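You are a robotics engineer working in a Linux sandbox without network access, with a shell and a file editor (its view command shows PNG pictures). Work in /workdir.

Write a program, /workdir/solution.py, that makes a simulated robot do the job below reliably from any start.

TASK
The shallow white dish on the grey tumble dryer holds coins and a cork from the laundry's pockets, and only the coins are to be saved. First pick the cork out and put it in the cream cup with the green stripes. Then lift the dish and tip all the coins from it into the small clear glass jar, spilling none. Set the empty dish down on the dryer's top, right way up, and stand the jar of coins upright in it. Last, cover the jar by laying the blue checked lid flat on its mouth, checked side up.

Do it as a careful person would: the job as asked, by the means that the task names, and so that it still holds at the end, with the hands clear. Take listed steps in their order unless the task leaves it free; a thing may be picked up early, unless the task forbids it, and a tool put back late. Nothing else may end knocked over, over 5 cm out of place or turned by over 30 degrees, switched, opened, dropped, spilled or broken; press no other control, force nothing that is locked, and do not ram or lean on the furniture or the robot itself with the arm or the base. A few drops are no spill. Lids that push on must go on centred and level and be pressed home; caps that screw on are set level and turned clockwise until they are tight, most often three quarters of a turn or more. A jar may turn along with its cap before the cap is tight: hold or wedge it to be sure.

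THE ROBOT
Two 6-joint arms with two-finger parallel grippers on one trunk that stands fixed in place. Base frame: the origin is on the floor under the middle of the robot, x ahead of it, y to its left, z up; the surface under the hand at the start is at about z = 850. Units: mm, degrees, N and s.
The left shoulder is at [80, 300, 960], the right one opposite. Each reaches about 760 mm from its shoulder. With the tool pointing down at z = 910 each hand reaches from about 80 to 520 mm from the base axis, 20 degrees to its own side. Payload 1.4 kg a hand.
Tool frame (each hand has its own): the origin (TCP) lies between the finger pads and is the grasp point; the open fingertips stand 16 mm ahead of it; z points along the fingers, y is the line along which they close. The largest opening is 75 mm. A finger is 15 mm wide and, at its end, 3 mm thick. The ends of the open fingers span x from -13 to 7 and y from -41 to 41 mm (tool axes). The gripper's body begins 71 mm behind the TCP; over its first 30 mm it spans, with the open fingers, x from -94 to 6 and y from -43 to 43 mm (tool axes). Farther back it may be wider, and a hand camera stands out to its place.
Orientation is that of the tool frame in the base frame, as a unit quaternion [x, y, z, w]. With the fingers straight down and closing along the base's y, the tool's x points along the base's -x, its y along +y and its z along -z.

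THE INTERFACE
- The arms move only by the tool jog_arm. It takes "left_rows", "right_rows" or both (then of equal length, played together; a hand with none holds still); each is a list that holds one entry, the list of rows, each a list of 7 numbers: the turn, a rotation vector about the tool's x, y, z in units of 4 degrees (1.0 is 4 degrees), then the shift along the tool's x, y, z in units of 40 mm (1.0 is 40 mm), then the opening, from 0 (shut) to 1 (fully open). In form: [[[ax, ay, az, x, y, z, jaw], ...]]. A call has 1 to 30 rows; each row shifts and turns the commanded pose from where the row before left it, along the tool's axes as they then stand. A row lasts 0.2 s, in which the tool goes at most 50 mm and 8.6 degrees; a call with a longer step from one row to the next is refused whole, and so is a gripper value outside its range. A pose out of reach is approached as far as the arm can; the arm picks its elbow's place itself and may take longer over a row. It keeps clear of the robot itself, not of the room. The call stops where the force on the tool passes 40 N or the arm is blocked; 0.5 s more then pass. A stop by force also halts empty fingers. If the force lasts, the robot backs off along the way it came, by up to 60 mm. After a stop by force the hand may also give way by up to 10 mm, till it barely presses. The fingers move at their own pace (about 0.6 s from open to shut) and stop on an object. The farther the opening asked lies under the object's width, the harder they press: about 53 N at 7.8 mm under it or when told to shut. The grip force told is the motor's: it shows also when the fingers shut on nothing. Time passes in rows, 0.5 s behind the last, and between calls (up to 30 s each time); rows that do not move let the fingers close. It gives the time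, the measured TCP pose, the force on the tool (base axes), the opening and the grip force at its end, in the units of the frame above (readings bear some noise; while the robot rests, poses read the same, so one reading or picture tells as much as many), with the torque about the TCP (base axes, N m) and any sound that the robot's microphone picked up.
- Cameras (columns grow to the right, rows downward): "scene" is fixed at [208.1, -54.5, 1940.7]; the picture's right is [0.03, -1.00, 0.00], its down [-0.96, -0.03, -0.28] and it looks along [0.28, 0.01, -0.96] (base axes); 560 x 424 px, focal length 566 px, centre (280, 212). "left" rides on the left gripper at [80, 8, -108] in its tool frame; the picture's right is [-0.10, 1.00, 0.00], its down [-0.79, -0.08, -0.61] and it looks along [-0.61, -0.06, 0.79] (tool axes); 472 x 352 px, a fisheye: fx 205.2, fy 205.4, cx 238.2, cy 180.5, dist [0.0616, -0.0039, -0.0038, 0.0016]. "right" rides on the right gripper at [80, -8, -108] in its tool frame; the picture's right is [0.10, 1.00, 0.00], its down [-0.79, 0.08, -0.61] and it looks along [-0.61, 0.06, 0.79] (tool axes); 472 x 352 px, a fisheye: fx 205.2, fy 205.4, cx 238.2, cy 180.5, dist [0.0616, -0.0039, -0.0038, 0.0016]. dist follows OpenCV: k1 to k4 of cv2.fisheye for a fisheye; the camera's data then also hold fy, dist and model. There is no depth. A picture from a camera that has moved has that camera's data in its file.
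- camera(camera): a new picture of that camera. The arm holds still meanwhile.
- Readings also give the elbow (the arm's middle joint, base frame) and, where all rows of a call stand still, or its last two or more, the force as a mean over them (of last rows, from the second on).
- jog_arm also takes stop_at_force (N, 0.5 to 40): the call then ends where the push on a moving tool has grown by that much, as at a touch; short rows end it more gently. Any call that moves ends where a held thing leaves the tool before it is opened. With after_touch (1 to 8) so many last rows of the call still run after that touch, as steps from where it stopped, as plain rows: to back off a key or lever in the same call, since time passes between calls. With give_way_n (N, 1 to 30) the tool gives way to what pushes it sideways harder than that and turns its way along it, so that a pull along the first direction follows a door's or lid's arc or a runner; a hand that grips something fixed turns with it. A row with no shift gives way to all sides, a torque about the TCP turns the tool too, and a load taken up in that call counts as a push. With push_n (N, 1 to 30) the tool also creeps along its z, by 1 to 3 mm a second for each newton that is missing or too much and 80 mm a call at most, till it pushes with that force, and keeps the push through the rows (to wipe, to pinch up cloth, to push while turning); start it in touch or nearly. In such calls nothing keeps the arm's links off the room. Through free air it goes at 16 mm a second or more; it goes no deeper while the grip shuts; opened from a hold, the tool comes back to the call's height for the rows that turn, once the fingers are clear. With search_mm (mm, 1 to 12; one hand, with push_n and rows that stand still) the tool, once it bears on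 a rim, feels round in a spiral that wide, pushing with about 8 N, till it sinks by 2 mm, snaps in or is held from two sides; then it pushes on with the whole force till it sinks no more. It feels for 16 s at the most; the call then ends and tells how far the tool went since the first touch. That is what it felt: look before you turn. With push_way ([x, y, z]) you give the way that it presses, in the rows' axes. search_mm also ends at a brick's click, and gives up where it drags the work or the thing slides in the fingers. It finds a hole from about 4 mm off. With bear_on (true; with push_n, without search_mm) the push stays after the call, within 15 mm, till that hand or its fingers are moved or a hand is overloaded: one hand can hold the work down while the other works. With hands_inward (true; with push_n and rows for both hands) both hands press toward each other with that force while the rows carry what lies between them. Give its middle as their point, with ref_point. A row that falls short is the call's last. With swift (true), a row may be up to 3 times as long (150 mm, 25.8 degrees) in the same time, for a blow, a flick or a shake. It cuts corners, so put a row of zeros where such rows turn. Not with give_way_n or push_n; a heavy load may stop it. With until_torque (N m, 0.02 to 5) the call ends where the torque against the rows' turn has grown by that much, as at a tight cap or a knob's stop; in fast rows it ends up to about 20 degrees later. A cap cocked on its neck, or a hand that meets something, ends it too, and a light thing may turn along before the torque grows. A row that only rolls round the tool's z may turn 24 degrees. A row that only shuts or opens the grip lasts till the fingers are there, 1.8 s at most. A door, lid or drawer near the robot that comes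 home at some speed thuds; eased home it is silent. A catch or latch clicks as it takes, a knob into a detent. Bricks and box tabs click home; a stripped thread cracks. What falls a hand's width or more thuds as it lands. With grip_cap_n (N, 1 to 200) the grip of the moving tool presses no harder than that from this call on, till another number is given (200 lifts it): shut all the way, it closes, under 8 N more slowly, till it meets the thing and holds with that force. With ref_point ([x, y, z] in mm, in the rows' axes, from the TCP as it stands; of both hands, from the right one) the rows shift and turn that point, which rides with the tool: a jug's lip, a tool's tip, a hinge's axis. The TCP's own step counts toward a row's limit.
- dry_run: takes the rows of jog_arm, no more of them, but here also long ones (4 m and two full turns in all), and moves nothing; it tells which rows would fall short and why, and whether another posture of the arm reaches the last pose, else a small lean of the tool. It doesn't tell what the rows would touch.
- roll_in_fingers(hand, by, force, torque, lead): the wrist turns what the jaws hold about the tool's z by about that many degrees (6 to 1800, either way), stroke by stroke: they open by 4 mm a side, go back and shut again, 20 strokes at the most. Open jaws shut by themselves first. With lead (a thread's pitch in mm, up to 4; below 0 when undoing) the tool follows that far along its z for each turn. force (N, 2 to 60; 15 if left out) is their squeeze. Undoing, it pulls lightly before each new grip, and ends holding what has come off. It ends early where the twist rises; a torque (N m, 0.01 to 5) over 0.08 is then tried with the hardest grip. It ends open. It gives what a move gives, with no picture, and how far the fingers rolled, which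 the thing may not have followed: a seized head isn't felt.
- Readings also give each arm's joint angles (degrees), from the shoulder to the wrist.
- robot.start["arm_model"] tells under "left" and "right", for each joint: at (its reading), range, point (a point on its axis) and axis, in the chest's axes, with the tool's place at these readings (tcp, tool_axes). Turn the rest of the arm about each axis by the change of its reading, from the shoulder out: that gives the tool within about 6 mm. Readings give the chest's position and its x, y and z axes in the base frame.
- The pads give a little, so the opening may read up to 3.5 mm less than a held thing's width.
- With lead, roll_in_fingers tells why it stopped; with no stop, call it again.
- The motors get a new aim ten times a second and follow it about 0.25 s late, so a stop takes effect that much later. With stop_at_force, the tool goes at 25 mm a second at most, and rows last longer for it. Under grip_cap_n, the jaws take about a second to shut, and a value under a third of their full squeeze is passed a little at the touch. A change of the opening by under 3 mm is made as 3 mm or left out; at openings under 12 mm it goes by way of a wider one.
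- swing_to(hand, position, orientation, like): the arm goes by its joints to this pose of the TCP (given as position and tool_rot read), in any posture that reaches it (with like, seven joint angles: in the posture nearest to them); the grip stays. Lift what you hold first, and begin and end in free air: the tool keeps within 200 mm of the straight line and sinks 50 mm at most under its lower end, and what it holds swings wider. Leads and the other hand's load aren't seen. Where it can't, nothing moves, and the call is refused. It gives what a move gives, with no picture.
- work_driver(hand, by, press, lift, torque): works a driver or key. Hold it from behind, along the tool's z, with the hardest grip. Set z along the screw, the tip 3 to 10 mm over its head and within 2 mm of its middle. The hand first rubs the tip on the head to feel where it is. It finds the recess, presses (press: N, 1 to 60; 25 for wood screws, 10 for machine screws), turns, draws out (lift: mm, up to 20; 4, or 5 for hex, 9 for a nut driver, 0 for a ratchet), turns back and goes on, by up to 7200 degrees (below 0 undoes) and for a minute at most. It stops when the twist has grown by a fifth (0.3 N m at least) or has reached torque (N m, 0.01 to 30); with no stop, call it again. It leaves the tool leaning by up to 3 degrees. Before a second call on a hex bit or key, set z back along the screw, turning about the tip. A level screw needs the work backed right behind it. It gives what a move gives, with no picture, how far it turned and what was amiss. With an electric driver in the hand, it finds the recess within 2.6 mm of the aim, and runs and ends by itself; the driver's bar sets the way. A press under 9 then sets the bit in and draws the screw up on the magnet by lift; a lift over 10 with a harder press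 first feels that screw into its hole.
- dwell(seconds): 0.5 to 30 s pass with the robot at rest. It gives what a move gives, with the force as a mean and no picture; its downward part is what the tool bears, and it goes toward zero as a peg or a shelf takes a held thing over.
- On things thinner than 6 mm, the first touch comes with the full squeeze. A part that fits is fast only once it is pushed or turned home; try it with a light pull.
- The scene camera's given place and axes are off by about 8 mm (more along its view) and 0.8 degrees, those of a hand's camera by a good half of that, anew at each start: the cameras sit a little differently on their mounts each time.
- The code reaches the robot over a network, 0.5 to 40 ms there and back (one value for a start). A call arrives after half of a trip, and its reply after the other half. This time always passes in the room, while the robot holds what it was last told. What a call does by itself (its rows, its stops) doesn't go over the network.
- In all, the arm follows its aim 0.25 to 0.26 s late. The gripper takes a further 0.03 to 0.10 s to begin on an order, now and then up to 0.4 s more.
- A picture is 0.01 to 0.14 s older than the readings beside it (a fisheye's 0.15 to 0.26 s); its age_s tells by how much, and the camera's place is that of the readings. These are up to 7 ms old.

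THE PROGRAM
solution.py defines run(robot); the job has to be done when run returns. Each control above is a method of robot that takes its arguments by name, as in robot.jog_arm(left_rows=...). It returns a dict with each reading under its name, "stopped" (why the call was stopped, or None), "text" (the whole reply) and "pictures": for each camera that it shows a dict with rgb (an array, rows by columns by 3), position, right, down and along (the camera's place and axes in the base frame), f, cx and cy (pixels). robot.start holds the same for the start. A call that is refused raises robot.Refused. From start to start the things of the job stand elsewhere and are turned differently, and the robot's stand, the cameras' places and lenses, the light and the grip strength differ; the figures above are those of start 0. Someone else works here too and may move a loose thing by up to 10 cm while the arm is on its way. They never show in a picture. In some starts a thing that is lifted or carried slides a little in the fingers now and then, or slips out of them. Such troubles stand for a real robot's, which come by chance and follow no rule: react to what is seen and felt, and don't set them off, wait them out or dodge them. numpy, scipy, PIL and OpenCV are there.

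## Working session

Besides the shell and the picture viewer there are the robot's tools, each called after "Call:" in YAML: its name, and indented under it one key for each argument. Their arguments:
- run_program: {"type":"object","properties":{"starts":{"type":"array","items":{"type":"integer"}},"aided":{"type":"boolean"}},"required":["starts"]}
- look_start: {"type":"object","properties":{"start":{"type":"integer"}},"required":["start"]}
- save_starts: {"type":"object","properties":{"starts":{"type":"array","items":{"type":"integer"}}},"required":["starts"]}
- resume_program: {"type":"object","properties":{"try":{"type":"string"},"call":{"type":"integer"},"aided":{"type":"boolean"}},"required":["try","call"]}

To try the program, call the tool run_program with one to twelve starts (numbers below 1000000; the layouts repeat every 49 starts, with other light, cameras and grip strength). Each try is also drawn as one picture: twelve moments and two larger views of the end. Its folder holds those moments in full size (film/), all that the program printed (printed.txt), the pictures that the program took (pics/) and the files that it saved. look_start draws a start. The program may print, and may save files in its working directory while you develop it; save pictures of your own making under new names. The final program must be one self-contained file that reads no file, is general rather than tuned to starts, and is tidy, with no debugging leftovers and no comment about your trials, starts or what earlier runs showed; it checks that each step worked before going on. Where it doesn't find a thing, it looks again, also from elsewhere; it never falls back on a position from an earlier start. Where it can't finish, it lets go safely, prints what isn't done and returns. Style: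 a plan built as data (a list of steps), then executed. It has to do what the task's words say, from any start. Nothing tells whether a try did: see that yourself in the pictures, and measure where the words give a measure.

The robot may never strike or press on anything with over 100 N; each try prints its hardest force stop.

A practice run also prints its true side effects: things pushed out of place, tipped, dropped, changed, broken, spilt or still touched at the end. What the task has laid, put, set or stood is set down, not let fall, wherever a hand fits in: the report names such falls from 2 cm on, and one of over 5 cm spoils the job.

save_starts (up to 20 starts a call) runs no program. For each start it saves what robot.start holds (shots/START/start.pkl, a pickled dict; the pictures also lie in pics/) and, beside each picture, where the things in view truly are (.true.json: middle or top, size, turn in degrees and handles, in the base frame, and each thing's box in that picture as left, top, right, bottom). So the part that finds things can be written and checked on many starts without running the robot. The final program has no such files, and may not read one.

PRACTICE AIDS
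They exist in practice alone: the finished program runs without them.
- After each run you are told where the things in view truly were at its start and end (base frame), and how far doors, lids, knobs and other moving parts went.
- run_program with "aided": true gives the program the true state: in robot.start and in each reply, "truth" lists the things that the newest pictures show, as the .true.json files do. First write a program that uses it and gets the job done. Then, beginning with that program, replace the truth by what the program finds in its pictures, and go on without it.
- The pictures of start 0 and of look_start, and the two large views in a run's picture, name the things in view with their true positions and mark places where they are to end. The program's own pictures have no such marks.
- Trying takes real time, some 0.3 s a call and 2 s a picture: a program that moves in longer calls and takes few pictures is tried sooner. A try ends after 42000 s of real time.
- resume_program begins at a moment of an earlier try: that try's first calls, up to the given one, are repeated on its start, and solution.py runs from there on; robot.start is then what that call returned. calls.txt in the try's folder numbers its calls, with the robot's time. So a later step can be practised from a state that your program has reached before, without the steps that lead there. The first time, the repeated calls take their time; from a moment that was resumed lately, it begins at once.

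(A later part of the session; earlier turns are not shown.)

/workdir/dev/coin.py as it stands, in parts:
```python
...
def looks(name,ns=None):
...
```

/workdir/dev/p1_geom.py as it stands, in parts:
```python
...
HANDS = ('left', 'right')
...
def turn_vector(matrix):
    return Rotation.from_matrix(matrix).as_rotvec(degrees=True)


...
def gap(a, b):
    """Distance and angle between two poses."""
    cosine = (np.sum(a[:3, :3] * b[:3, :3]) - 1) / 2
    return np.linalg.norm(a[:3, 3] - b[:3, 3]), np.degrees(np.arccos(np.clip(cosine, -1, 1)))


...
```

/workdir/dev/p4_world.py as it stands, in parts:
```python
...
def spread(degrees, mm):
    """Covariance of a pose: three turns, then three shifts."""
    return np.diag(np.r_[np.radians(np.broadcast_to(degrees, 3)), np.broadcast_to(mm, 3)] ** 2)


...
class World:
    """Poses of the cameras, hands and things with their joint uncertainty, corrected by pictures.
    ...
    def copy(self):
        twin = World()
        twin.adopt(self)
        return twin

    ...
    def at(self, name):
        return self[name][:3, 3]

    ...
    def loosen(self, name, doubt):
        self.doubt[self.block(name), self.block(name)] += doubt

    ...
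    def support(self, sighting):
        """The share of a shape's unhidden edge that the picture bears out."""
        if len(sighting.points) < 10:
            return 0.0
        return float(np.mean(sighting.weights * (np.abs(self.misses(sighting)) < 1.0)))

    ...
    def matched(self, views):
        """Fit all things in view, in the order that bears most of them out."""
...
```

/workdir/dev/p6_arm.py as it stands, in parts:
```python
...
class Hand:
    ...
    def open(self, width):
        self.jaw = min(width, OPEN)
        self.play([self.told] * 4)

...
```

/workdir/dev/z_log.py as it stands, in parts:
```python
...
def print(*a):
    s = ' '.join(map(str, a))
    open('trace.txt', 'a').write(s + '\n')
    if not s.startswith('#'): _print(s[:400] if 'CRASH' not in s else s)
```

```bash
cd /workdir && cat dev/p8_job.py
```

```text
# ---------------------------------------------------------------- looking and moving about

def camera_pose(picture):
    axes = np.array([picture['right'], picture['down'], picture['along']]).T
    return pose(Rotation.from_matrix(axes).as_matrix(), picture['position'])


def camera_mount(hand):
    """Where a hand's camera is meant to sit in its tool frame."""
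    side = 1 if hand == 'left' else -1
    return camera_pose({'right': (-0.0975 * side, 0.9952, 0), 'down': (-0.7873, -0.077 * side, -0.6117),
                        'along': (-0.6087, -0.0597 * side, 0.7911), 'position': (80, 8 * side, -108.4)})


class Robot:
    """Both hands and all cameras: looks, finds things, and picks them up and puts them down."""

    def __init__(self, robot):
        self.robot, self.world = robot, World()
        self.hands = [Hand(name, robot, self.world) for name in HANDS]
        self.top = None
        self.wanted = ['cup', 'dish', 'lid', 'jar', 'cork']
        self.missing, self.alarms = set(self.wanted), Counter()
        self.world.put('scene', camera_pose(robot.start['pictures']['scene']), spread(0.6, (6, 6, 12)))
        for hand in self.hands:
            self.world.put(hand.name + ' eye', camera_mount(hand.name), spread(0.35, (3, 3.5, 5)), hand.name)

    @property
    def things(self):
        """The poses of all known things that no hand holds."""
        return {name: self.world[name] for name in PROFILE if name in self.world and not self.world.parent[name]}

    def holder(self, name):
        return next((hand for hand in self.hands if hand.load == name), None)

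    def view(self, camera):
        """A fresh picture in which the robot's own parts are marked."""
        time.sleep(0.3)
        view = View(camera if camera == 'scene' else camera + ' eye',
                    self.robot.camera(camera=camera)['pictures'][camera])
        into = inverse(self.world[view.frame])
        for hand in self.hands:
            blocks = [apply(into @ hand.tool, block) for block in gripper_blocks(hand.width)]
            if hand.name != camera:
                blocks += [apply(into, block) for block in hand.arm.blocks(hand.read)]
            for block in blocks:
                if hand.name == camera or block[:, 2].min() > 10:
                    view.blank(block)
        return view

    def grow_doubts(self):
        """Allow for all that may have changed since the last look."""
        for hand in self.hands:
            distance, angle = gap(hand.last_seen, hand.read)
            hand.last_seen = hand.read
            if distance + angle > 0.3:
                self.world.loosen(hand.name, spread(min(1.5, 0.3 + distance / 250 + angle / 70),
                                                    min(4.0, 0.8 + distance / 50 + angle / 30)))
                if hand.load:
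                    self.world.loosen(hand.load, sliding(self.world.local[hand.load]))
        for name, frame in self.things.items():
            touched = any(clearance(apply(hand.tool, hand_points(round(hand.width, -1))), {name: frame}, False) < 8
                          for hand in self.hands)
            self.world.loosen(name, standing(3 if touched else 0.4) if lean(frame) < 5 else resting(frame, 3))

    def look(self, *cameras):
        """Correct the world by new pictures; returns the views and the things seen in them."""
        world = self.world
        self.grow_doubts()
        views = [self.view(camera) for camera in cameras]
        fit, seen = world.matched(views)
        for hand, view in itertools.product(self.hands, views):
            if hand.load and view.frame == hand.name + ' eye' and fit.borne_out(seen, hand.load, view) < 0.6:
                slid = world.copy()
                slid.loosen(hand.load, 9 * sliding(world.local[hand.load]))
                slid, seen_slid = slid.matched(views)
                if slid.borne_out(seen_slid, hand.load, view) > 0.7:
                    fit, seen = slid, seen_slid
        world.adopt(fit)
        return views, seen

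    def watch(self, hand, *names, scene=False):
        """Look, and stop if one of these things is gone, unless that has twice proved a false alarm."""
        views, seen = self.look(hand.name, *['scene'] * scene)
        for name in names:
            if not self.world.borne_out(seen, name) and self.alarms[name] < 2:
                self.alarms[name] += 1
                self.missing.add(name)
                raise Setback(f'the {name} is not where it was')
        return views

    def find(self, view, name):
        """Search a whole picture for a thing; tells whether it was found."""
        if self.top is None and name == 'jar' and self.things:
            self.top = find_top(self.world, view)
        region = np.array([(250, -600), (950, 600)])
        if self.top is not None:
            region = np.array([self.top[0] - (30, 100), (self.top[0, 0] + TOP_DEPTH, self.top[1, 1] + 100)])
        best = np.inf, None
        for seat in seats(name):
            trial = self.world.copy()
            trial.forget(name)
            merit = search(trial, view, name, candidates(trial, view, name, seat, region))
            if merit and 1 - merit < best[0] - 0.05:
                best = 1 - merit, trial
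            if best[0] < 0.25:
                break
        if best[1]:
            if name in self.world and gap(self.world[name], best[1][name])[0] > 8:
                self.alarms[name] = 0
            self.world.adopt(best[1])
        return bool(best[1])

    def take_stock(self, camera):
        """Check on all things in one picture, and search it for those that are not where they were."""
        (view,), seen = self.look(camera)
        for name in self.wanted:
            if self.holder(name) or self.world.borne_out(seen, name):
                self.missing.discard(name)
            elif name in self.missing or (camera == 'scene' and self.world.expected(view, name)[3] > 0.6):
                self.missing.add(name)
                if self.find(view, name):
                    self.missing.discard(name)
        return view

    def viewpoints(self):
        """Cameras to look through in turn; the arms move between them to open up new views."""
        yield 'scene'
        yield from (hand.name for hand in self.hands if not self.parked(hand))
        self.clear_hands()
        yield 'scene'
        for (inward, out), hand in itertools.product(((35, 330), (5, 380), (30, 480)), self.hands):
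            self.travel(hand, self.aloft(hand, inward, out))
            yield hand.name
            self.park(hand)

    def survey(self, *needed):
        for camera in self.viewpoints():
            self.take_stock(camera)
            lost = [name for name in needed if name in self.missing]
            if not lost:
                return
        raise Setback(f'the {lost[0]} was not found')

    def bulk(self, hand, tool):
        """Points all over a hand and its load at this pose."""
        points = hand_points(round(hand.width, -1))
        if hand.load:
            points = np.vstack([points, apply(self.world.local[hand.load], thing_points(hand.load))])
        return apply(tool, points)

    def room(self, hand, tool):
        """How far a hand and its load would be from the top and all other things."""
        points = self.bulk(hand, tool)
        return min(clearance(points, self.things), points[:, 2].min() - TOP)

    def clear_of_things(self, hand, tool):
        """The lowest pose above this one from which the hand can travel."""
        poses = [lifted(hand, tool, by) for by in range(0, 130, 10)]
        return next((each for each in poses if self.room(hand, each) >= 20), poses[-1])

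    def confirm_free(self, hand, tool, *besides):
        """Stop if, by what is known now, a pose is out of reach or another thing is in its way."""
        if hand.ease(tool) < 1 or clearance(self.bulk(hand, tool), without(self.things, *besides), False) < 0:
            raise Setback(f'the place chosen for the {hand.name} hand does not do any more')

    def travel(self, hand, goal):
        """Go up, across and down to a pose, no higher than it takes to keep clear."""
        ends = [self.clear_of_things(hand, end) for end in (hand.tool, goal)]
        for height in min(end[2, 3] for end in ends) + np.arange(0, 260, 20):
            first, last = (lifted(hand, end, max(0, height - end[2, 3])) for end in ends)
            across = hand.sweep(first, last, 18 if hand.load else 30)
            if min(self.room(hand, tool) for tool in across) > 16:
                path = between(hand.tool, first, 12, 4) + across + between(last, goal, 12, 4)
                return hand.follow(path, sag=hand.load in ('dish', 'jar'))
        raise Setback(f'there is no free way for the {hand.name} hand')

    @staticmethod
    def aloft(hand, inward, out):
        """A pose high over the top, with the arm swung so far inward and stretched so far out."""
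        yaw = -inward * np.sign(hand.arm.base[1])
        return hand.as_true(pose(aim(yaw, 65), hand.arm.base + out * level(yaw) + (TOP + 150) * UP))

    def parked(self, hand):
        return gap(hand.tool, self.aloft(hand, -40, 330))[0] < 30

    def park(self, hand):
        if not self.parked(hand):
            self.travel(hand, self.aloft(hand, -40, 330))

    def clear_hands(self):
        for hand in self.hands:
            if hand.load:
                self.set_aside(hand)
            self.park(hand)

    def home_in(self, hand, goal, *names, within=1.5, scene=False):
        """Look and correct until the hand is at goal(), which follows what is seen."""
        for _ in range(3):
            hand.settle(goal(), within)
            self.watch(hand, *names, scene=scene)
            if hand.error(goal()) < 2 * within:
                return hand.settle(goal(), within, 2)
        if hand.error(goal()) > 3 * within:
            raise Setback(f'the {hand.name} hand does not get to its place')

    def pick_up(self, name, grip):
        hand, world = grip.hand, self.world

        def goal(up=0, back=0):
            return lifted(hand, shifted(grip.tool, world.at(name) - back * grip.tool[:3, 2]), up)

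        self.park(next(other for other in self.hands if other is not hand))
        far, near = {'dish': ((30, 35), (0, 28)), 'jar': ((70, 0), (45, 0))}.get(name, ((60, 0), (22, 0)))
        hand.jaw = max(38, OPENING[name])
        self.travel(hand, goal(*far))
        self.watch(hand, name)
        self.take_stock('scene')
        self.confirm_free(hand, goal(), name)
        self.home_in(hand, lambda: goal(*near), name, within=2.0)
        if name == 'dish':
            hand.move(goal(0, 11), 5)
            hand.open(OPENING[name])
        self.home_in(hand, goal, *[name] * (name != 'jar'))
        hand.shut(GRIP_FORCE[name])
        if not hand.grips(name):
            self.missing.add(name)
            raise Setback(f'the fingers missed the {name}')
        world.put(name, inverse(hand.tool) @ world[name], spread(5, 3) if name == 'dish' else spread(2, 1.5), hand.name)
        hand.load = name
        hand.move(lifted(hand, hand.tool, 35 if name == 'dish' else 25), 5)
        self.look(hand.name)
        return hand

    def put_down(self, hand, goal, *targets, hover=25):
        """Carry the load to goal(), which follows what is seen, let go and draw back."""
        name, world = hand.load, self.world
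        self.travel(hand, self.clear_of_things(hand, lifted(hand, goal(), hover + 10)))
        self.watch(hand, *targets[:1], scene=True)
        self.take_stock('scene')
        self.confirm_free(hand, goal(), *targets)
        self.home_in(hand, lambda: lifted(hand, goal(), hover), *targets[:1], within=2.0)
        hand.move(lifted(hand, goal(), 7), 4)
        self.look(hand.name)
        for _ in range(3):
            if hand.tool[2, 3] > goal()[2, 3] + 2:
                hand.move(lifted(hand, goal(), -1), 3)
        foot = (*world.at(name)[:2], (goal() @ world.local[name])[2, 3])
        hand.open(hand.width + (12 if name in ('dish', 'cork') else OPEN))
        hand.load = None
        world.put(name, pose(at=foot), standing(3))
        for target in targets:
            world.loosen(target, standing(2))
        if name == 'dish':
            hand.move(shifted(hand.tool, -30 * hand.tool[:3, 2]), 5, sag=0)
        hand.move(lifted(hand, hand.tool, 55), 8, sag=0)
        return self.look(hand.name)

    def stand(self, hand, foot, *targets):
        """Stand the load upright with its foot at foot(), which follows what is seen."""
        name = hand.load
        yaw = set_down_heading(hand, name, self.world.local[name], foot(), without(self.things, *targets))[1]
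        if yaw is None:
            self.set_aside(hand)
            raise Setback(f'the {name} has to be taken anew')
        self.put_down(hand, lambda: upright(self.world.local[name], yaw, foot()), *targets)

    def set_aside(self, hand, drawback=None):
        """Stand the load on a free spot of the top, near by unless drawback(spot) speaks against it."""
        name, things, best = hand.load, self.things, (np.inf, None)
        astray = [things[other][:3, 3] for other in self.missing if other in things]
        spots = [(cost + np.linalg.norm(spot - self.world.at(name)) / 40
                  + 50 * any(np.linalg.norm(spot - at) < 160 + RADIUS[name] for at in astray), spot)
                 for cost, spot in free_spots(self.top, things, RADIUS[name])]
        for cost, spot in sorted(spots, key=lambda item: item[0]):
            if cost < best[0]:
                effort, yaw = set_down_heading(hand, name, self.world.local[name], spot, things)
                if cost + effort < best[0]:
                    best = cheapest([best, (cost + effort + (drawback(spot) if drawback else 0), (spot, yaw))])
        if best[1] is None:
            raise Setback(f'there is no free spot for the {name}')
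        spot, yaw = best[1]
        self.put_down(hand, lambda: upright(self.world.local[name], yaw, spot))

    def recover(self):
        """After a setback: feel what the hands still hold, and bring them out into free air."""
        for hand in self.hands:
            if self.parked(hand):
                continue
            load, hand.load = hand.load, None
            hand.play([hand.told] * 5)
            if load and hand.grips(load):
                hand.load = load
            elif load:
                self.world.forget(load)
                self.missing.add(load)
            if not hand.load:
                hand.open(hand.width + 12)
                if self.room(hand, hand.tool) < 15:
                    hand.move(shifted(hand.tool, -28 * hand.tool[:3, 2]), 5, sag=0)
            hand.move(self.clear_of_things(hand, hand.tool if hand.load else lifted(hand, hand.tool, 50)), 6)
```

```bash
cd /workdir && cat dev/p9_steps.py dev/z_log.py dev/base.py dev/edit.py dev/coin.py dev/multi.py dev/jogs.py dev/tr.py
```

```text
# ---------------------------------------------------------------- the steps and their checks

def get_ready(bot):
    """Raise the hands, learn from the fingers how their cameras sit, and find all things."""
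    for hand in bot.hands:
        if not bot.parked(hand):
            hand.move(lifted(hand, hand.tool, max(0, TOP + 120 - hand.tool[2, 3])), 25)
            hand.move(bot.aloft(hand, 0, 330), 20)
            bot.world.adopt(bot.world.fitted([(bot.view(hand.name), hand.name)])[0])
            bot.park(hand)
    bot.survey(*bot.wanted)


def all_found(bot):
    return not bot.missing


def take(bot, name, plan, movable):
    """Pick a thing up by the grip that plan(things) gives; if none is good, first shift the movable thing."""
    if bot.holder(name):
        return bot.holder(name)
    cost, grip = plan(bot.things)
    if cost > 2.4 * HALT_COST:
        detour, halt = plan_halt(bot.hands, bot.top, movable, bot.things, plan)
        if detour + HALT_COST < cost:
            bot.stand(bot.pick_up(movable, halt[0]), lambda: halt[1])
            bot.survey(movable, name)
            grip = plan(bot.things)[1]
    if grip is None:
        raise Setback(f'no hand can bring the {name} to its place')
    return bot.pick_up(name, grip)


def cup_shows_cork(bot):
    bot.world.forget('cork')
    bot.missing.add('cork')
    bot.clear_hands()
    return warm_share(bot.world, bot.look('scene')[0][0], 'cup') > 0.04


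def move_cork(bot):
    world = bot.world
    if 'cork' not in world and cup_shows_cork(bot):
        return
    bot.survey('cork', 'cup')
    hand = take(bot, 'cork', partial(plan_cork, bot.hands), 'cork')

    def lowest():
        tool = into_cup(hand, world.local['cork'], bot.things)[1]
        if tool is None:
            bot.set_aside(hand)
            raise Setback('the cork has to be taken anew')
        return lambda: shifted(tool, world.at('cup'))

    bot.travel(hand, bot.clear_of_things(hand, lowest()()))
    bot.watch(hand, 'cup')
    bot.put_down(hand, lowest(), 'cup', hover=30)


def cork_in_cup(bot):
    """The cork shows in the cup or, since the cup's wall may hide it, is nowhere else."""
    if not cup_shows_cork(bot) and bot.find(bot.view('scene'), 'cork'):
        if np.linalg.norm(bot.world.at('cork') - bot.world.at('cup')) > RADIUS['cup']:
            return False
    bot.world.forget('cork')
    bot.wanted.remove('cork')
    return True


def coins_in(bot, views):
    return [coin for view in views for coin in find_coins(bot.world, view) or []]


def heap(coins):
    """The middle of the coins on the dish's floor."""
    return np.mean(coins, axis=0) * (1, 1, 0) if coins else np.zeros(3)


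def tip_coins(bot):
    world = bot.world
    bot.survey('dish', 'jar')
    coins = world['dish'][:3, :3] @ heap(coins_in(bot, [bot.view('scene')]))
    hand = take(bot, 'dish', lambda things: plan_pour(bot.hands, things, coins), 'jar')
    coins = heap(coins_in(bot, bot.look(hand.name, 'scene')[0]))
    pour = best_pour(hand, world.local['dish'], bot.things, coins)[1]
    if pour is None:
        bot.set_aside(hand)
        raise Setback('the dish has to be taken anew')
    lanes = [-COIN_RADIUS, COIN_RADIUS]

    def tipped(tilt, up=0.0, back=0.0):
        aside = np.clip(min(lanes) + max(lanes), -7, 7)
        return pouring(pour, tilt, world.at('jar'), (-back, -aside, up)) @ inverse(world.local['dish'])

    def look_at_coins(tilt):
        seen = coins_in(bot, bot.watch(hand, *['jar'] * (tilt < 85), scene=True))
        if tilt < 85:
            lanes.extend(coin @ level(pour.lip + 90) for coin in seen if coin @ level(pour.lip) > 5)
        return seen

    bot.travel(hand, tipped(0, 5, 45))
    bot.watch(hand, 'jar', scene=True)
    bot.take_stock('scene')
    for tilt in (20, 45, 70, 95, FULL_TILT - 5):
        bot.confirm_free(hand, tipped(tilt), 'jar')
    try:
        hand.follow([tipped(tilt, 8, 38 - tilt) for tilt in np.linspace(0, 38, 30)])
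        look_at_coins(38)
        bot.home_in(hand, lambda: tipped(44), 'jar', within=2.0, scene=True)
        for tilt in TILTS:
            if hand.ease(tipped(tilt)) < 0.5 or headroom(tipped(tilt), 10) < 4:
                break
            hand.move(tipped(tilt), 2)
            hand.settle(tipped(tilt), 2.5, 2)
            if not look_at_coins(tilt) and tilt >= FULL_TILT:
                break
    finally:
        if hand.grips('dish'):
            reached = lean(world['dish'])
            hand.follow([tipped(tilt, min(15, reached - tilt), (reached - tilt) / 3)
                         for tilt in np.linspace(reached, 0, 30)])


def coins_in_jar(bot):
    """The dish shows empty, and the jar shows coins."""
    views = bot.look(bot.holder('dish').name, 'scene')[0]
    return not coins_in(bot, views) and any(warm_share(bot.world, view, 'jar') > 0.03 for view in views)


def set_dish_down(bot):
    def drawback(spot):
        things = {**bot.things, 'dish': pose(at=spot)}
        return (min(100, transfer(bot.hands, 'jar', things, spot + FLOOR * UP)[0])
                + min(100, transfer(bot.hands, 'lid', without(things, 'jar'), spot + HEIGHT['jar'] * UP)[0]))

    bot.take_stock('scene')
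    if bot.holder('dish'):
        bot.set_aside(bot.holder('dish'), drawback)


def dish_stands(bot):
    bot.survey('dish')
    return not bot.holder('dish')


def stack(name, onto, bot):
    def foot():
        return bot.world.at(onto) + RESTS[name, onto] * UP

    bot.survey(name, onto)
    hand = take(bot, name, lambda things: transfer(bot.hands, name, things, foot(), [onto]), name)
    bot.stand(hand, foot, onto)


def stacked(name, onto, within, bot):
    """With the hands out of the way, one thing shows level and centred on the other."""
    bot.clear_hands()
    bot.survey(name)
    offset = bot.world.at(name) - bot.world.at(onto)
    return np.linalg.norm(offset[:2]) < within and abs(offset[2] - RESTS[name, onto]) < 5


# ---------------------------------------------------------------- the plan

Step = namedtuple('Step', 'words act check')
ATTEMPTS = 6
HALT_COST = 25.0

PLAN = [
    Step('find the dish, the cork, the cup, the jar and the lid', get_ready, all_found),
    Step('put the cork in the cup', move_cork, cork_in_cup),
    Step('tip the coins into the jar', tip_coins, coins_in_jar),
    Step('set the empty dish down', set_dish_down, dish_stands),
    Step('stand the jar in the dish', partial(stack, 'jar', 'dish'), partial(stacked, 'jar', 'dish', 12)),
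    Step('lay the lid on the jar', partial(stack, 'lid', 'jar'), partial(stacked, 'lid', 'jar', 7)),
]


def carry_out(bot, step):
    """Try a step until its check holds; tells whether it came to."""
    bot.alarms.clear()
    for attempt in range(ATTEMPTS):
        try:
            if attempt:
                bot.recover()
            step.act(bot)
            if step.check(bot):
                return True
            print(f'The check failed: {step.words}.')
        except Setback as setback:
            print(f'Setback: {setback}.')
    return False


def let_go(bot):
    for act in (bot.recover, bot.clear_hands):
        try:
            act()
        except Setback as setback:
            print(f'Setback while letting go: {setback}.')


def run(robot):
    bot = Robot(robot)
    for index, step in enumerate(PLAN):
        if not carry_out(bot, step):
            let_go(bot)
            print('Not done: ' + '; '.join(rest.words for rest in PLAN[index:]) + '.')
            return
    print('All steps are done.')


# ---- development logging
import pickle as _pk, sys as _sys, traceback as _tb
_LOG = []
_S = {'n': 0, 'truth': None, 't': 0, 'pics': []}
_NAMES = {'trinket dish': 'dish', 'yoghurt jar': 'jar', 'spare jam lid': 'lid', 'cork': 'cork', 'rinsed cider cup': 'cup'}
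def _where():
    return '>'.join(f.name for f in _tb.extract_stack() if f.filename == _where.__code__.co_filename and f.name[0] not in '_<' and f.name not in ('run', 'watch', 'play', 'follow', 'execute', 'call', 'carry_out'))
class _Proxy:
    def __init__(s, r): s._r = r; s.start = r.start; s.Refused = r.Refused
    def __getattr__(s, k):
        def call(**kw):
            _S['n'] += 1
            r = getattr(s._r, k)(**kw)
            _S['truth'] = r.get('truth')
            if k == 'camera': _S['pics'].append(r['pictures'][kw['camera']])
            else:
                _S['t'] = r.get('time_s'); h = 'left' if 'left_rows' in kw else 'right'
                extra = [l for l in r['text'].split('\n') if not l.startswith(('left_', 'right_', 'chest', 'time')) and 'joints allow' not in l]
                _LOG.append(dict(kind='jog', n=_S['n'], where=_where(), hand=h, rows=kw.get(h + '_rows'), reply={a: b for a, b in r.items() if a != 'text'}))
                if extra or r['stopped']: print(f"  !! #{_S['n']} {_where()}", r['stopped'], extra)
            return r
        return call
_look = Robot.look
def _look2(self, *cams, **kw):
    _S['pics'] = []
    before = self.world.copy(); last_seen = [h.last_seen for h in self.hands]
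    views, seen = _look(self, *cams, **kw)
    w = self.world
    _LOG.append(dict(kind='look', n=_S['n'], where=_where(), cams=cams, pics=list(_S['pics']), truth=_S['truth'], before=before.__dict__, after=w.copy().__dict__,
                     read=[h.read for h in self.hands], last_seen=last_seen, loads=[h.load for h in self.hands], top=self.top, extra=dict(wanted=list(self.wanted), missing=set(self.missing)), ways=[h.ways for h in self.hands], seen=[(views.index(s.view), s.name, w.support(s)) for s in seen]))
    o = f"#{_S['n']} {_S['t']}s {_where()} " + ' '.join(f"{s.view.frame[0]}:{s.name}{w.support(s):.2f}" for s in seen)
    for h in self.hands:
        if h.name in cams: o += f" | dp {(h.tool[:3,3]-h.read[:3,3]).round(1)} dr {turn_vector(h.read[:3,:3].T@h.tool[:3,:3]).round(1)} w {h.width}"
    for t in _S['truth'] or []:
        n = _NAMES.get(t['name'])
        if n in w and n != 'cup': o += f" {n}{np.int32(np.round(apply(w[n], (0, 0, HEIGHT[n] / 2)) - t['centre']))}" + (f"t{lean(w[n]):.0f}/{t['tilt']}" if w.parent[n] else '')
    print(o)
    return views, seen
Robot.look = _look2
_init = Setback.__init__
def _init2(self, *a):
    _init(self, *a); print(f"  !! setback #{_S['n']} {_where()}:", a)
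Setback.__init__ = _init2
_run = run
def run(robot):
    robot = _Proxy(robot)
    try: _run(robot)
    except Exception: print('!! CRASH', _tb.format_exc()[-700:])
    finally:
        _pk.dump((dict(robot.start), _LOG), open('log.pkl', 'wb'))
_lines = []
_print = print
def print(*a):
    s = ' '.join(map(str, a))
    open('trace.txt', 'a').write(s + '\n')
    if not s.startswith('#'): _print(s[:400] if 'CRASH' not in s else s)
import glob,pickle,json,sys
for f in sorted(glob.glob('/workdir/dev/p[0-9]_*.py')): exec(compile(open(f).read(),f,'exec'))
NAMES={'trinket dish':'dish','yoghurt jar':'jar','spare jam lid':'lid','cork':'cork','rinsed cider cup':'cup'}
def truth(T):
    o={}
    for t in T:
        n=NAMES.get(t['name'])
        if n:
            c=np.array([*t['centre'][:2],t['foot_top_z'][0]])
            if n=='cup': c-=12*level(t['yaw'])
            o[n]=c
    return o
def readpose(r,h): return pose(Rotation.from_quat(r[h+'_tool_rot']).as_matrix(),r[h+'_position'])
def campose(p):
    u,_,v=np.linalg.svd(np.array([p['right'],p['down'],p['along']]).T);return pose(u@v,p['position'])
def show(rgb,view,world,sight,s=2):
    im=cv2.resize(rgb,None,fx=s,fy=s,interpolation=cv2.INTER_CUBIC)
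    ok={x.name for x in sight if x.view is view}
    for n in PROFILE:
        if n in world:
            for u in world.expected(view,n)[1]: cv2.circle(im,np.int32(np.clip((u+.5)*s,-999,9999)),1,(0,255,0) if n in ok else (255,0,0),-1)
    return im
def sheet(ims,cols,path='/tmp/m.png'):
    H=max(i.shape[0] for i in ims);W=max(i.shape[1] for i in ims)
    o=np.zeros((H*((len(ims)+cols-1)//cols),W*cols,3),np.uint8)
    for k,i in enumerate(ims): o[k//cols*H:k//cols*H+i.shape[0],k%cols*W:k%cols*W+i.shape[1]]=i
    cv2.imwrite(path,o[...,::-1])
def sub(f,a,b):
    import glob
    f=glob.glob(f'/workdir/dev/{f}_*.py')[0]
    s=open(f).read();assert s.count(a)==1,(s.count(a),a);open(f,'w').write(s.replace(a,b))
def between_sub(f,a,z,b):
    import glob
    f=glob.glob(f'/workdir/dev/{f}_*.py')[0]
    s=open(f).read();i=s.index(a);j=s.index(z,i+1) if z else len(s);open(f,'w').write(s[:i]+b+s[j:])
exec(open('/workdir/dev/base.py').read())
def looks(name,ns=None):
    run_=sorted(glob.glob(f'/workdir/runs/{name.strip(chr(47))}*'))[0]
    start,L=pickle.load(open(run_+'/log.pkl','rb'))
    for e in L:
        if e['kind']=='look' and (ns is None or e['n'] in ns):
            w=World();w.__dict__.update(e['after'])
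            for c,p in zip(e['cams'],e['pics']):
                v=View(c if c=='scene' else c+' eye',p)
                into=inverse(w[v.frame])
                for i,h in enumerate(HANDS):
                    bl=[apply(into@w[h],b) for b in gripper_blocks(w.opening[h])]
                    if h!=c: bl+=[apply(into,b) for b in Arm(start['arm_model'][h],start['chest position']).blocks(e['read'][i])]
                    for b in bl:
                        if h==c or b[:,2].min()>10: v.blank(b)
                yield e,w,v
exec(open('/workdir/dev/coin.py').read())
# usage: multi.py size cols RUN:n:thing[:s] ...
size,cols=int(sys.argv[1]),int(sys.argv[2]);ims=[]
for a in sys.argv[3:]:
    r,n,name,*sc=a.split(':')
    for e,w,v in looks(r,[int(n)]):
        if (v.frame=='scene')!=bool(sc): continue
        p=e['pics'][[c=='scene' for c in e['cams']].index(bool(sc))]
        if name in w:
            P=w.pixels(v,name,thing_points(name));u=(P.min(0)+P.max(0))/2;h=min(200,max(25,np.ptp(P,axis=0).max()*.8))
        else: u=np.array(v.centre);h=230
        k=size/2/h;M=np.array([[k,0,size/2-k*u[0]],[0,k,size/2-k*u[1]]])
        im=cv2.warpAffine(np.asarray(p['rgb']),M,(size,size),flags=cv2.INTER_CUBIC)
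        if name in w:
            for q in w.expected(v,name)[1]: cv2.circle(im,np.int32(np.clip(M@(*q,1),-99,999)),1,(255,0,255),-1)
            print(a,'share',round(w.expected(v,name)[3],2),[(x[1],round(x[2],2)) for x in e['seen']])
        cv2.putText(im,a[4:].replace('start',''),(2,14),0,.5,(255,0,0),1);ims.append(im)
sheet(ims,cols)
exec(open('/workdir/dev/base.py').read())
run_=sorted(glob.glob(f'/workdir/runs/{sys.argv[1]}*'))[0]
start,L=pickle.load(open(run_+'/log.pkl','rb'))
a,b=int(sys.argv[2]),int(sys.argv[3])
told={h:readpose(start,h) for h in HANDS}
np.set_printoptions(suppress=True,linewidth=200)
for e in L:
    if e['kind']=='jog':
        h=e['hand'];r=e['reply'];t0=told[h].copy()
        for row in (e['rows'] or [[]])[0]:
            told[h]=told[h]@pose(turn(np.array(row[:3])*4),np.array(row[3:6])*40)
        rd=readpose(r,h)
        if a<=e['n']<=b:
            print(e['n'],e['where'][-22:],len(e['rows'][0]) if e['rows'] else 0,'cmd',(told[h][:3,3]-t0[:3,3]).round(1),'at',r[h+'_position'],'lag',(rd[:3,3]-told[h][:3,3]).round(1),turn_vector(rd[:3,:3]@told[h][:3,:3].T).round(1),'F',np.round(r[h+'_wrist_force']),'w',r[h+'_grip_width'],*( [np.delete(np.round(r[h+'_joint angles']),2)] if len(sys.argv)>4 else []))
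        if r['stopped'] or gap(rd,told[h])[0]>30: told[h]=rd
exec(open('/workdir/dev/base.py').read())
run_=sorted(glob.glob(f'/workdir/runs/{sys.argv[1]}*'))[0]
start,L=pickle.load(open(run_+'/log.pkl','rb'))
a,b=int(sys.argv[2]),int(sys.argv[3])
for e in L:
    if e['kind']=='look' and a<=e['n']<=b:
        print(e['n'],' '.join(f"{NAMES.get(t['name'],t['name'])}{np.int32(t['centre'])}t{t['tilt']}" for t in e['truth'] if NAMES.get(t['name'],t['name']) in sys.argv[4:]))
```

```bash
cd /workdir && for r in 016_start5 016_start7 016_start2; do echo == $r; grep -n -B3 -A1 '!!' runs/$r/trace.txt | cut -c1-230; done
```

```text
== 016_start5
6-#22 28.6s move_cork>take>pick_up>home_in r:cup0.47 r:lid0.73 r:cork0.95 r:jar0.78 | dp [ -4.2   0.8 -15.8] dr [-0.7  4.2  0.6] w 48.0 cork[-6  3 -1] dish[-6  2  0] jar[-7  2  0] lid[-8  2 -1]
7-#26 34.2s move_cork>take>pick_up r:dish1.00 r:cup0.66 r:lid0.50 r:cork0.93 r:jar0.72 | dp [ -4.    0.4 -16.9] dr [-0.4  4.4  0.4] w 21.4 cork[-8  2 -1]t1/1 dish[-6  4  0] jar[-7  2  0] lid[-8  2 -1]
8-#28 38.5s move_cork r:cork0.97 | dp [ -4.    0.4 -16.9] dr [-0.4  4.4  0.4] w 21.4 cork[-4  8  6]t20/19 dish[-6  4  0] jar[-7  2  0] lid[-8  2 -1]
9:  !! setback #28 move_cork: ('the cup is not where it was',)
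10-Setback: the cup is not where it was.
11-#31 41.2s move_cork>survey>take_stock s:dish1.00 s:lid0.94 s:jar0.90 cork[-4  7  5]t21/20 dish[-6  3  0] jar[-7  2  0] lid[-8  2 -1]
12-#32 41.2s move_cork>survey>take_stock r:cup0.66 r:cork1.00 | dp [ -8.1  -4.9 -23.8] dr [ 0.2  4.9 -1.2] w 21.4 cork[-7  3 -2]t25/20 dish[-7  2  0] jar[-8  1  0] lid[-8  1 -1]
13-#34 43.7s move_cork r:lid0.73 r:cork1.00 | dp [ -6.6  -3.7 -25.2] dr [ 3.2  4.9 -1.5] w 21.4 cork[-11   1 -24]t26/22 dish[-7  2  0] jar[-8  2  0] lid[-8  2 -1]
14:  !! setback #34 move_cork: ('the cup is not where it was',)
15-Setback: the cup is not where it was.
--
47-#124 152.9s tip_coins>look_at_coins r:dish1.00 r:cup0.46 s:cup0.98 r:lid0.89 s:lid0.94 r:jar0.59 s:jar0.96 | dp [  0.6  -6.1 -13.3] dr [0.5 0.5 2.4] w 10.9 dish[-12  -9  -2]t122/122 jar[-8 -2 -1] lid[-11  -3   0]
48-#127 156.2s tip_coins>look_at_coins r:dish1.00 r:cup0.42 s:cup0.98 r:lid0.88 s:lid0.92 r:jar0.61 s:jar0.90 | dp [  1.7  -4.  -13.3] dr [0.8 0.7 2.4] w 10.9 dish[-12  -7  -2]t126/126 jar[-7 -1 -1] lid[-11  -3   0]
49-#130 159.8s tip_coins>look_at_coins s:cup1.00 r:lid0.93 s:lid0.92 r:jar0.62 s:jar0.90 r:dish1.00 r:cup0.53 | dp [  2.4  -2.2 -12.7] dr [0.8 0.8 2.1] w 10.9 dish[-12  -5  -2]t130/130 jar[-7 -1 -1] lid[-11  -3   0]
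50:  !! #131 tip_coins>move None ['heard: thud']
51-#133 163.3s tip_coins>look_at_coins r:dish0.98 r:cup0.56 s:cup1.00 r:lid0.85 s:lid0.95 r:jar0.61 s:jar0.95 | dp [  3.6  -0.7 -13.4] dr [0.7 0.7 2. ] w 11.0 dish[-11  -3  -3]t132/133 jar[-8 -1 -1] lid[-11  -3   0]
--
59-#151 193.0s dish_stands>survey>take_stock s:dish1.00 s:cup1.00 s:lid0.97 s:jar0.78 dish[-9  0 -1] jar[-9  0 -1] lid[-10  -1   0]
60-#152 193.0s stack>survey>take_stock s:dish1.00 s:cup1.00 s:lid0.98 s:jar0.78 dish[-9  0 -1] jar[-9  0 -1] lid[-10  -1   0]
61-#155 205.7s stack>take>pick_up l:cup0.63 l:lid0.97 | dp [-12.6  -4.4   5.6] dr [-0.6 -3.2  0.3] w 75.0 dish[-9  0 -1] jar[-9  0 -1] lid[-10  -1   0]
62:  !! setback #155 stack>take>pick_up: ('the jar is not where it was',)
63-Setback: the jar is not where it was.
64-#159 211.6s stack>survey>take_stock s:dish1.00 s:cup1.00 dish[-8  0 -1] jar[-9  0 -1] lid[-10  -1   0]
65-#160 211.6s stack>survey>take_stock l:cup0.60 l:jar0.70 | dp [-14.7  -2.8   7.2] dr [-0.7 -3.   0.4] w 75.0 dish[-8  0 -1] jar[-8  0 -1] lid[-10  -1   0]
66-#162 214.5s stack>take>pick_up l:cup0.69 l:lid0.99 | dp [-14.8  -5.    6.4] dr [-0.6 -3.2  0.5] w 75.0 dish[-8  1 -1] jar[-8  0 -1] lid[-10   0   0]
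67:  !! setback #162 stack>take>pick_up: ('the jar is not where it was',)
68-Setback: the jar is not where it was.
--
82-#197 259.0s stack>take>pick_up l:cup0.58 l:lid0.97 | dp [-11.1  -1.5  20.8] dr [-0.2 -4.6  0.3] w 75.0 dish[-8  1  0] jar[-8  0  0] lid[-9 -1  0]
83-#198 259.0s stack>take>pick_up>take_stock s:dish1.00 s:cup1.00 s:lid1.00 s:jar0.78 dish[-8  1  0] jar[-8  0  0] lid[-9 -1  0]
84-#200 262.6s stack>take>pick_up>home_in  | dp [-11.2  -1.8  20.8] dr [-0.3 -4.6  0.3] w 75.0 dish[-8  1  0] jar[-8  0  0] lid[-9 -1  0]
85:  !! setback #200 stack>take>pick_up>home_in: ('the lid is not where it was',)
86-Setback: the lid is not where it was.
== 016_start7
10-#31 42.8s move_cork>put_down s:dish1.00 r:cup0.82 s:cup0.86 s:lid1.00 r:cork1.00 s:jar1.00 | dp [-17.3  -8.2   3.2] dr [ 0.8 -1.3 -0.8] w 21.8 cork[-10  -9  -7]t41/38 dish[-10 -10   0] jar[-11  -9   0] lid[-12  -9  -1]
11-#32 42.8s move_cork>put_down>take_stock s:dish1.00 s:cup0.86 s:lid1.00 s:jar1.00 cork[-10  -9  -6]t41/38 dish[-10  -9  -1] jar[-10 -10   0] lid[-12  -9  -1]
12-#34 45.3s move_cork>put_down>home_in r:cork1.00 | dp [-17.4  -8.1   3.2] dr [ 0.8 -1.3 -0.8] w 21.8 cork[-10  -8  -6]t40/37 dish[-10  -9  -1] jar[-10 -10   0] lid[-12  -9  -1]
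13:  !! setback #34 move_cork>put_down>home_in: ('the cup is not where it was',)
14-Setback: the cup is not where it was.
--
38-#98 132.3s tip_coins>look_at_coins r:dish0.66 s:dish0.82 r:cup0.85 s:cup1.00 r:lid0.96 s:lid1.00 r:jar0.74 s:jar1.00 | dp [-15.1  -4.4   3.3] dr [ 0.8 -0.6 -1.7] w 11.3 dish[-11 -13   2]t83/82 jar[-11 -11   0] lid[-11 -12   0]
39-#101 135.6s tip_coins>look_at_coins r:dish0.85 s:dish0.71 r:cup0.82 s:cup1.00 s:lid1.00 r:jar0.71 | dp [-15.2  -4.3   3.8] dr [ 0.7 -0.5 -1.8] w 11.3 dish[-10 -11   2]t87/87 jar[-11 -10   0] lid[-11 -12   0]
40-#104 138.9s tip_coins>look_at_coins r:dish0.88 s:dish0.81 r:cup0.88 s:cup1.00 r:lid0.69 s:lid1.00 r:jar0.68 | dp [-15.9  -4.5   3.5] dr [ 0.8 -0.6 -1.9] w 11.3 dish[-10 -11   2]t93/93 jar[-11 -10   0] lid[-11 -12   0]
41:  !! #105 tip_coins>move None ['heard: thud']
42-#107 142.1s tip_coins>look_at_coins r:dish0.92 r:cup0.81 s:cup1.00 r:lid0.91 s:lid1.00 r:jar0.68 | dp [-16.   -4.7   3. ] dr [ 0.8 -0.5 -2. ] w 11.3 dish[-10 -11   0]t98/98 jar[-11 -11   0] lid[-11 -12   0]
== 016_start2
10-#33 51.6s move_cork>put_down s:dish1.00 r:cup0.77 s:cup1.00 r:lid0.80 s:lid0.95 r:cork0.95 | dp [ -5.3  -6.7 -10.9] dr [ 1.9  1.8 -1.8] w 21.6 cork[-10  -9  -4]t28/24 dish[-6 -8 -1] jar[-6 -8  0] lid[-6 -9  0]
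11-#34 51.6s move_cork>put_down>take_stock s:dish1.00 s:cup1.00 s:lid0.95 cork[-11 -10  -4]t28/24 dish[-6 -8 -1] jar[-6 -8  0] lid[ -6 -10   0]
12-#38 56.9s move_cork>put_down>home_in r:lid0.94 r:cork1.00 r:jar0.86 | dp [ -6.7  -6.5 -10.3] dr [ 1.3  1.6 -1.7] w 21.6 cork[-11 -12  -3]t28/21 dish[-6 -8 -1] jar[-6 -8  0] lid[ -6 -10   0]
13:  !! setback #38 move_cork>put_down>home_in: ('the cup is not where it was',)
14-Setback: the cup is not where it was.
--
25-#65 92.8s tip_coins>take>pick_up>take_stock s:dish1.00 s:cup1.00 s:lid0.95 s:jar0.96 dish[ -6 -10  -1] jar[ -6 -10  -1] lid[ -8 -12   0]
26-#67 95.8s tip_coins>take>pick_up>home_in r:dish1.00 | dp [-7.1 -5.  -1.4] dr [-1.7  1.9 -2. ] w 37.6 dish[ -6 -10  -1] jar[ -6 -10  -1] lid[ -8 -13   0]
27-#72 101.1s tip_coins>take>pick_up>home_in r:dish0.92 | dp [-7.3 -5.3 -1.3] dr [-1.9  1.9 -2.1] w 24.6 dish[-5 -9 -1] jar[ -6 -10  -1] lid[ -8 -13   0]
28:  !! setback #74 tip_coins>take>pick_up>move: ('the right arm fell short',)
29-Setback: the right arm fell short.
--
46-#126 168.0s tip_coins>look_at_coins r:dish1.00 r:cup0.62 s:cup1.00 r:lid0.89 s:lid0.94 r:jar0.77 | dp [-2.8 -2.8 -6.6] dr [ 0.7 -0.3 -0.7] w 10.9 dish[ -6 -10  -3]t116/116 jar[ -6 -11  -1] lid[ -8 -13   0]
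47-#129 171.3s tip_coins>look_at_coins r:dish1.00 r:cup0.57 s:cup1.00 r:lid0.89 s:lid0.92 r:jar0.77 | dp [-3.1 -2.9 -5.7] dr [ 0.4 -0.4 -0.7] w 10.9 dish[ -6 -11  -2]t122/122 jar[ -6 -11  -1] lid[ -8 -13   0]
48-#132 174.7s tip_coins>look_at_coins r:dish1.00 r:cup0.51 s:cup1.00 r:lid0.84 s:lid0.93 r:jar0.78 | dp [-3.1 -3.4 -5.8] dr [ 0.2 -0.4 -0.8] w 10.9 dish[ -6 -11  -2]t126/126 jar[ -6 -11  -1] lid[ -8 -13   0]
49:  !! #133 tip_coins>move None ['heard: thud']
50-#135 178.1s tip_coins>look_at_coins r:dish0.96 r:cup0.66 s:cup1.00 r:lid0.84 s:lid0.92 r:jar0.74 | dp [-3.  -3.4 -5.9] dr [ 0.4 -0.3 -0.6] w 10.9 dish[ -6 -10  -3]t130/130 jar[ -6 -11  -1] lid[ -8 -13   0]
```

```bash
cd /workdir && cat > dev/t_loose.py <<'EOF'
exec(open('/workdir/dev/coin.py').read())
np.set_printoptions(suppress=True,precision=1)
for a in sys.argv[1:]:
    r,n=a.split(':')
    for e,w,v in looks(r,[int(n)]):
        if v.frame=='scene': continue
        b=World();b.__dict__.update(e['before']);h=v.frame.split()[0];i=HANDS.index(h)
        print(a,'moved',np.array(gap(e['last_seen'][i],e['read'][i])),'age',e['pics'][0].get('age_s'))
        for deg,mm in ((.5,1.5),(1,3),(2,6),(3,10)):
            t=b.copy();t.loosen(h,spread(deg,mm))
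            f,s=t.matched([v])
            print('  ',deg,mm,[(x.name,round(f.support(x),2)) for x in s],f.at(h)-b.at(h),turn_vector(f[h][:3,:3]@b[h][:3,:3].T))
EOF
python3 dev/t_loose.py 016_start5:28 016_start5:32 016_start5:34 016_start7:34 016_start5:200 016_start2:38 016_start5:155 016_start5:162; python3 dev/jogs.py 016_start5 196 204 j;  python3 dev/jogs.py 016_start7 27 38 j; sed -n 87,92p runs/016_start5/trace.txt | cut -c1-200;  sed -n 15,20p runs/016_start7/trace.txt | cut -c1-200
```

```text
016_start5:28 moved [160.4  22.4] age 0.231
   0.5 1.5 [('cork', 0.93)] [-0. -0.  0.] [-0. -0.  0.]
   1 3 [('cork', 0.93)] [-0. -0.  0.] [-0. -0.  0.]
   2 6 [('cork', 0.93)] [-0. -0.  0.] [-0. -0.  0.]
   3 10 [('cork', 0.93)] [-0. -0.  0.] [-0. -0.  0.]
016_start5:32 moved [0. 0.] age 0.199
   0.5 1.5 [('cup', 0.66), ('cork', 1.0)] [-4.  -4.7 -6.7] [-1.8 -0.3 -0.3]
   1 3 [('cup', 0.66), ('cork', 1.0)] [-4.6 -5.  -6.5] [-1.8 -0.3 -0. ]
   2 6 [('cup', 0.66), ('cork', 1.0)] [-4.6 -4.9 -6.5] [-1.9 -0.3  0.1]
   3 10 [('cup', 0.65), ('cork', 1.0)] [-4.9 -5.  -6.5] [-1.9 -0.4  0.1]
016_start5:34 moved [29.7  2. ] age 0.223
   0.5 1.5 [('lid', 0.73), ('cork', 1.0)] [ 1.5  1.2 -1.3] [-0.9 -0.3 -2.9]
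   1 3 [('lid', 0.73), ('cork', 1.0)] [ 2.6  0.3 -1.4] [-0.9 -0.5 -2.6]
   2 6 [('lid', 0.82), ('cork', 1.0)] [ 3.8 -0.4 -1. ] [-0.9 -0.8 -2.3]
   3 10 [('lid', 0.82), ('cork', 1.0)] [ 4.7 -0.7 -0.8] [-0.9 -0.9 -2. ]
016_start7:34 moved [7.1 1.3] age 0.234
   0.5 1.5 [('cork', 1.0)] [-0. -0.  0.] [ 0. -0. -0.]
   1 3 [('cup', 0.81), ('cork', 1.0)] [ 2.1  0.5 11.1] [ 0.5 -1.3 -0. ]
   2 6 [('cup', 0.83), ('cork', 1.0)] [ 2.   0.4 11.2] [ 0.5 -1.4 -0. ]
   3 10 [('cup', 0.83), ('cork', 1.0)] [ 1.9  0.4 11.2] [ 0.5 -1.4 -0. ]
016_start5:200 moved [56.5  0.6] age 0.19
   0.5 1.5 [] [0. 0. 0.] [0. 0. 0.]
   1 3 [('cup', 0.46), ('lid', 0.98)] [ -5.    1.5 -12. ] [0.3 1.2 0.3]
   2 6 [('cup', 0.48), ('lid', 1.0)] [ -5.7   1.4 -11.7] [0.3 1.6 1.3]
   3 10 [('cup', 0.44), ('lid', 1.0)] [ -5.8   1.2 -11.7] [0.3 1.7 2.2]
016_start2:38 moved [44.9  3.3] age 0.194
   0.5 1.5 [('lid', 0.94), ('cork', 0.95), ('jar', 0.86)] [-1.3  0.4  0.6] [ 0.3 -0.1  0.6]
   1 3 [('cup', 0.4), ('lid', 0.94), ('cork', 0.95), ('jar', 0.67)] [-0.1  2.3  0.5] [0.2 0.1 0.7]
   2 6 [('cup', 0.4), ('lid', 0.92), ('cork', 0.95), ('jar', 0.67)] [0.8 3.7 0.3] [0.1 0.5 0.7]
   3 10 [('cup', 0.41), ('lid', 0.92), ('cork', 0.95), ('jar', 0.68)] [1.  4.1 0.3] [0.1 0.5 0.7]
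016_start5:155 moved [546.  67.] age 0.213
   0.5 1.5 [('cup', 0.63), ('lid', 0.97)] [-12.3  -4.1   5.6] [-0.8 -3.2  0.1]
   1 3 [('cup', 0.63), ('lid', 0.97)] [-12.5  -4.3   5.6] [-0.8 -3.2  0.1]
   2 6 [('cup', 0.65), ('lid', 0.97)] [-12.9  -4.9   5.8] [-0.7 -3.1  0.3]
   3 10 [('cup', 0.63), ('lid', 0.96)] [-13.3  -5.2   5.8] [-0.7 -3.2  0.3]
016_start5:162 moved [56.2  2.9] age 0.203
   0.5 1.5 [('cup', 0.69), ('lid', 0.99)] [ 0.  -1.9 -0.8] [-0.1 -0.1 -0.2]
   1 3 [('jar', 0.47), ('cup', 0.67), ('lid', 1.0)] [-0.7 -1.7 -0.1] [-0.2  0.1 -0.3]
   2 6 [('jar', 0.46), ('cup', 0.67), ('lid', 1.0)] [-0.6 -1.6  0.2] [-0.2  0.2 -0.4]
   3 10 [('cup', 0.66), ('lid', 1.0), ('jar', 0.47)] [-0.6 -1.7  0. ] [-0.2  0.1 -0.4]
196 ck>take>pick_up>travel 18 cmd [ 374.2 -280.5  -83.6] at [681.0, 231.7, 924.5] lag [-3.1  0.5  7. ] [ 0.   0.4 -0.3] F [-4.  1.  0.] w 75.0 [ 6. 62. 31. 46. 89.  0.]
199 up>home_in>settle>move 10 cmd [ -2.1   2.3 -59.9] at [682.2, 232.6, 868.0] lag [ 0.2 -0.9 10.4] [-0.3 -0.9 -0.3] F [ 7. -1.  2.] w 75.0 [ 6. 60. 47. 32. 90.  0.]
201 recover 5 cmd [0. 0. 0.] at [681.9, 233.6, 867.4] lag [-0.1  0.1  9.8] [-0.3 -0.9 -0.3] F [-0.  1.  2.] w 75.0 [ 6. 60. 47. 32. 90.  0.]
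202 recover>open 4 cmd [0. 0. 0.] at [681.9, 233.6, 867.3] lag [-0.1  0.1  9.7] [-0.3 -0.9 -0.3] F [-0.  0.  1.] w 75.0 [ 6. 60. 47. 32. 90.  0.]
203 recover>move 6 cmd [-20.1   1.   33.5] at [660.2, 236.2, 882.9] lag [-1.7  1.7 -8.2] [0.1 1.  0.1] F [15. -2.  0.] w 75.0 [ 6. 53. 57. 30. 90.  0.]
204 recover>move 9 cmd [ 0.3 -0.  44.5] at [660.6, 236.0, 932.7] lag [-1.5  1.5 -2.8] [0.  0.5 0.1] F [-14.   2.  -4.] w 75.0 [ 6. 53. 45. 42. 90.  0.]
27 move_cork>travel 17 cmd [129.9  90.   52.5] at [713.2, -20.8, 969.1] lag [-0.3 -2.2  2.2] [-0.2 -0.1  0.3] F [-10.  -5.  -2.] w 21.8 [23. 66. 28. 20. 89.  1.]
29 e_cork>put_down>travel 3 cmd [-1.1 -1.2 -1.1] at [711.5, -21.6, 959.5] lag [-1.  -1.8 -6.2] [-0.1  0.6  0.3] F [-7. -2. -1.] w 21.8 [23. 65. 32. 18. 89.  1.]
33 wn>home_in>settle>move 2 cmd [  3.    1.4 -13.5] at [713.8, -20.9, 952.8] lag [-1.6 -2.6  0.5] [-0.1  0.6  0.1] F [-2. -2.  1.] w 21.8 [23. 69. 25. 22. 89.  1.]
35 recover 5 cmd [0. 0. 0.] at [714.5, -20.6, 955.3] lag [-0.9 -2.3  3. ] [0.1 0.2 0. ] F [4. 2. 2.] w 21.8 [23. 69. 25. 22. 89.  1.]
36 recover>move 2 cmd [-0.1 -0.  24.8] at [714.9, -20.4, 964.1] lag [ -0.5  -2.1 -12.9] [-0.3  1.2  0. ] F [12.  4.  0.] w 21.8 [23. 68. 24. 22. 89.  1.]
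38 move_cork>travel 3 cmd [ -1.2  -0.1 -11.1] at [713.4, -20.1, 964.3] lag [-0.7 -1.7 -1.7] [ 0.   0.3 -0.1] F [-6. -3. -2.] w 21.8 [23. 66. 29. 19. 89.  1.]
#205 269.9s stack>survey>take_stock s:dish1.00 s:cup1.00 s:lid0.99 s:jar0.80 dish[-8  1  0] jar[-8 -1  0] lid[-9 -1  0]
#207 271.7s stack>take>pick_up l:cup0.63 l:lid0.88 | dp [-15.5  -1.    9. ] dr [-0.4 -2.6  0.2] w 75.0 dish[-8  1  0] jar[-8  0  0] lid[-9 -1  0]
#208 271.7s stack>take>pick_up>take_stock s:dish1.00 s:cup1.00 s:jar0.80 dish[-8  1  0] jar[-8 -1  0] lid[-9 -1  0]
#212 275.7s stack>take>pick_up>home_in l:cup0.64 l:lid0.89 | dp [-16.9  -1.3   9.1] dr [-0.7 -2.6  0.3] w 75.0 dish[-8  1  0] jar[-8 -1  0] lid[-9 -1  0]
#216 278.9s stack>take>pick_up>home_in l:cup0.60 l:lid0.98 | dp [-16.8  -1.3   9.6] dr [-0.7 -2.7  0. ] w 75.0 dish[-8  1  0] jar[-8 -1  0] lid[-9  1  0]
#220 284.1s stack>take>pick_up l:cup0.64 l:lid1.00 | dp [-16.9  -1.3   9.6] dr [-0.9 -2.4  0.3] w 65.0 dish[-8  1  0] jar[-8 -1  0] lid[-8  1  1]t1/1
#37 48.3s move_cork>survey>take_stock s:dish1.00 s:cup0.85 s:lid1.00 s:jar1.00 cork[-9 -8 -1]t42/37 dish[-10  -9  -1] jar[-10 -10   0] lid[-11 -10  -1]
#39 50.3s move_cork r:cup0.78 r:cork1.00 | dp [-17.9  -8.6   3.5] dr [ 0.8 -1.2 -0.8] w 21.8 cork[-10  -9  -2]t42/38 dish[-10  -9  -1] jar[-10 -10   0] lid[-11 -10  -1]
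#42 53.9s move_cork>put_down s:dish1.00 r:cup0.60 s:cup0.88 s:lid1.00 r:cork1.00 s:cork1.00 s:jar1.00 | dp [-18.8  -9.1   3.3] dr [ 1.5 -1.7  0.2] w 21.8 cork[-11  -9  -2]t53/47 dish[-10 -10  -1] jar[
#43 53.9s move_cork>put_down>take_stock s:dish1.00 s:cup0.88 s:lid1.00 s:cork1.00 s:jar1.00 cork[-11  -9  -2]t53/47 dish[-10 -10  -1] jar[ -9 -10   0] lid[-11 -11  -1]
#45 56.6s move_cork>put_down>home_in r:cup0.57 r:cork1.00 | dp [-19.1  -8.5   3.2] dr [ 1.4 -1.5  0.3] w 21.8 cork[ -9 -11  -2]t52/46 dish[-10 -10  -1] jar[ -9 -10   0] lid[-11 -11  -1]
#47 59.0s move_cork>put_down r:cup0.49 r:cork1.00 | dp [-18.   -8.3   3.1] dr [ 1.2 -0.7  0.3] w 21.8 cork[ -8 -11  -2]t50/44 dish[-10 -10  -1] jar[ -9 -10   0] lid[-11 -11  -1]
```

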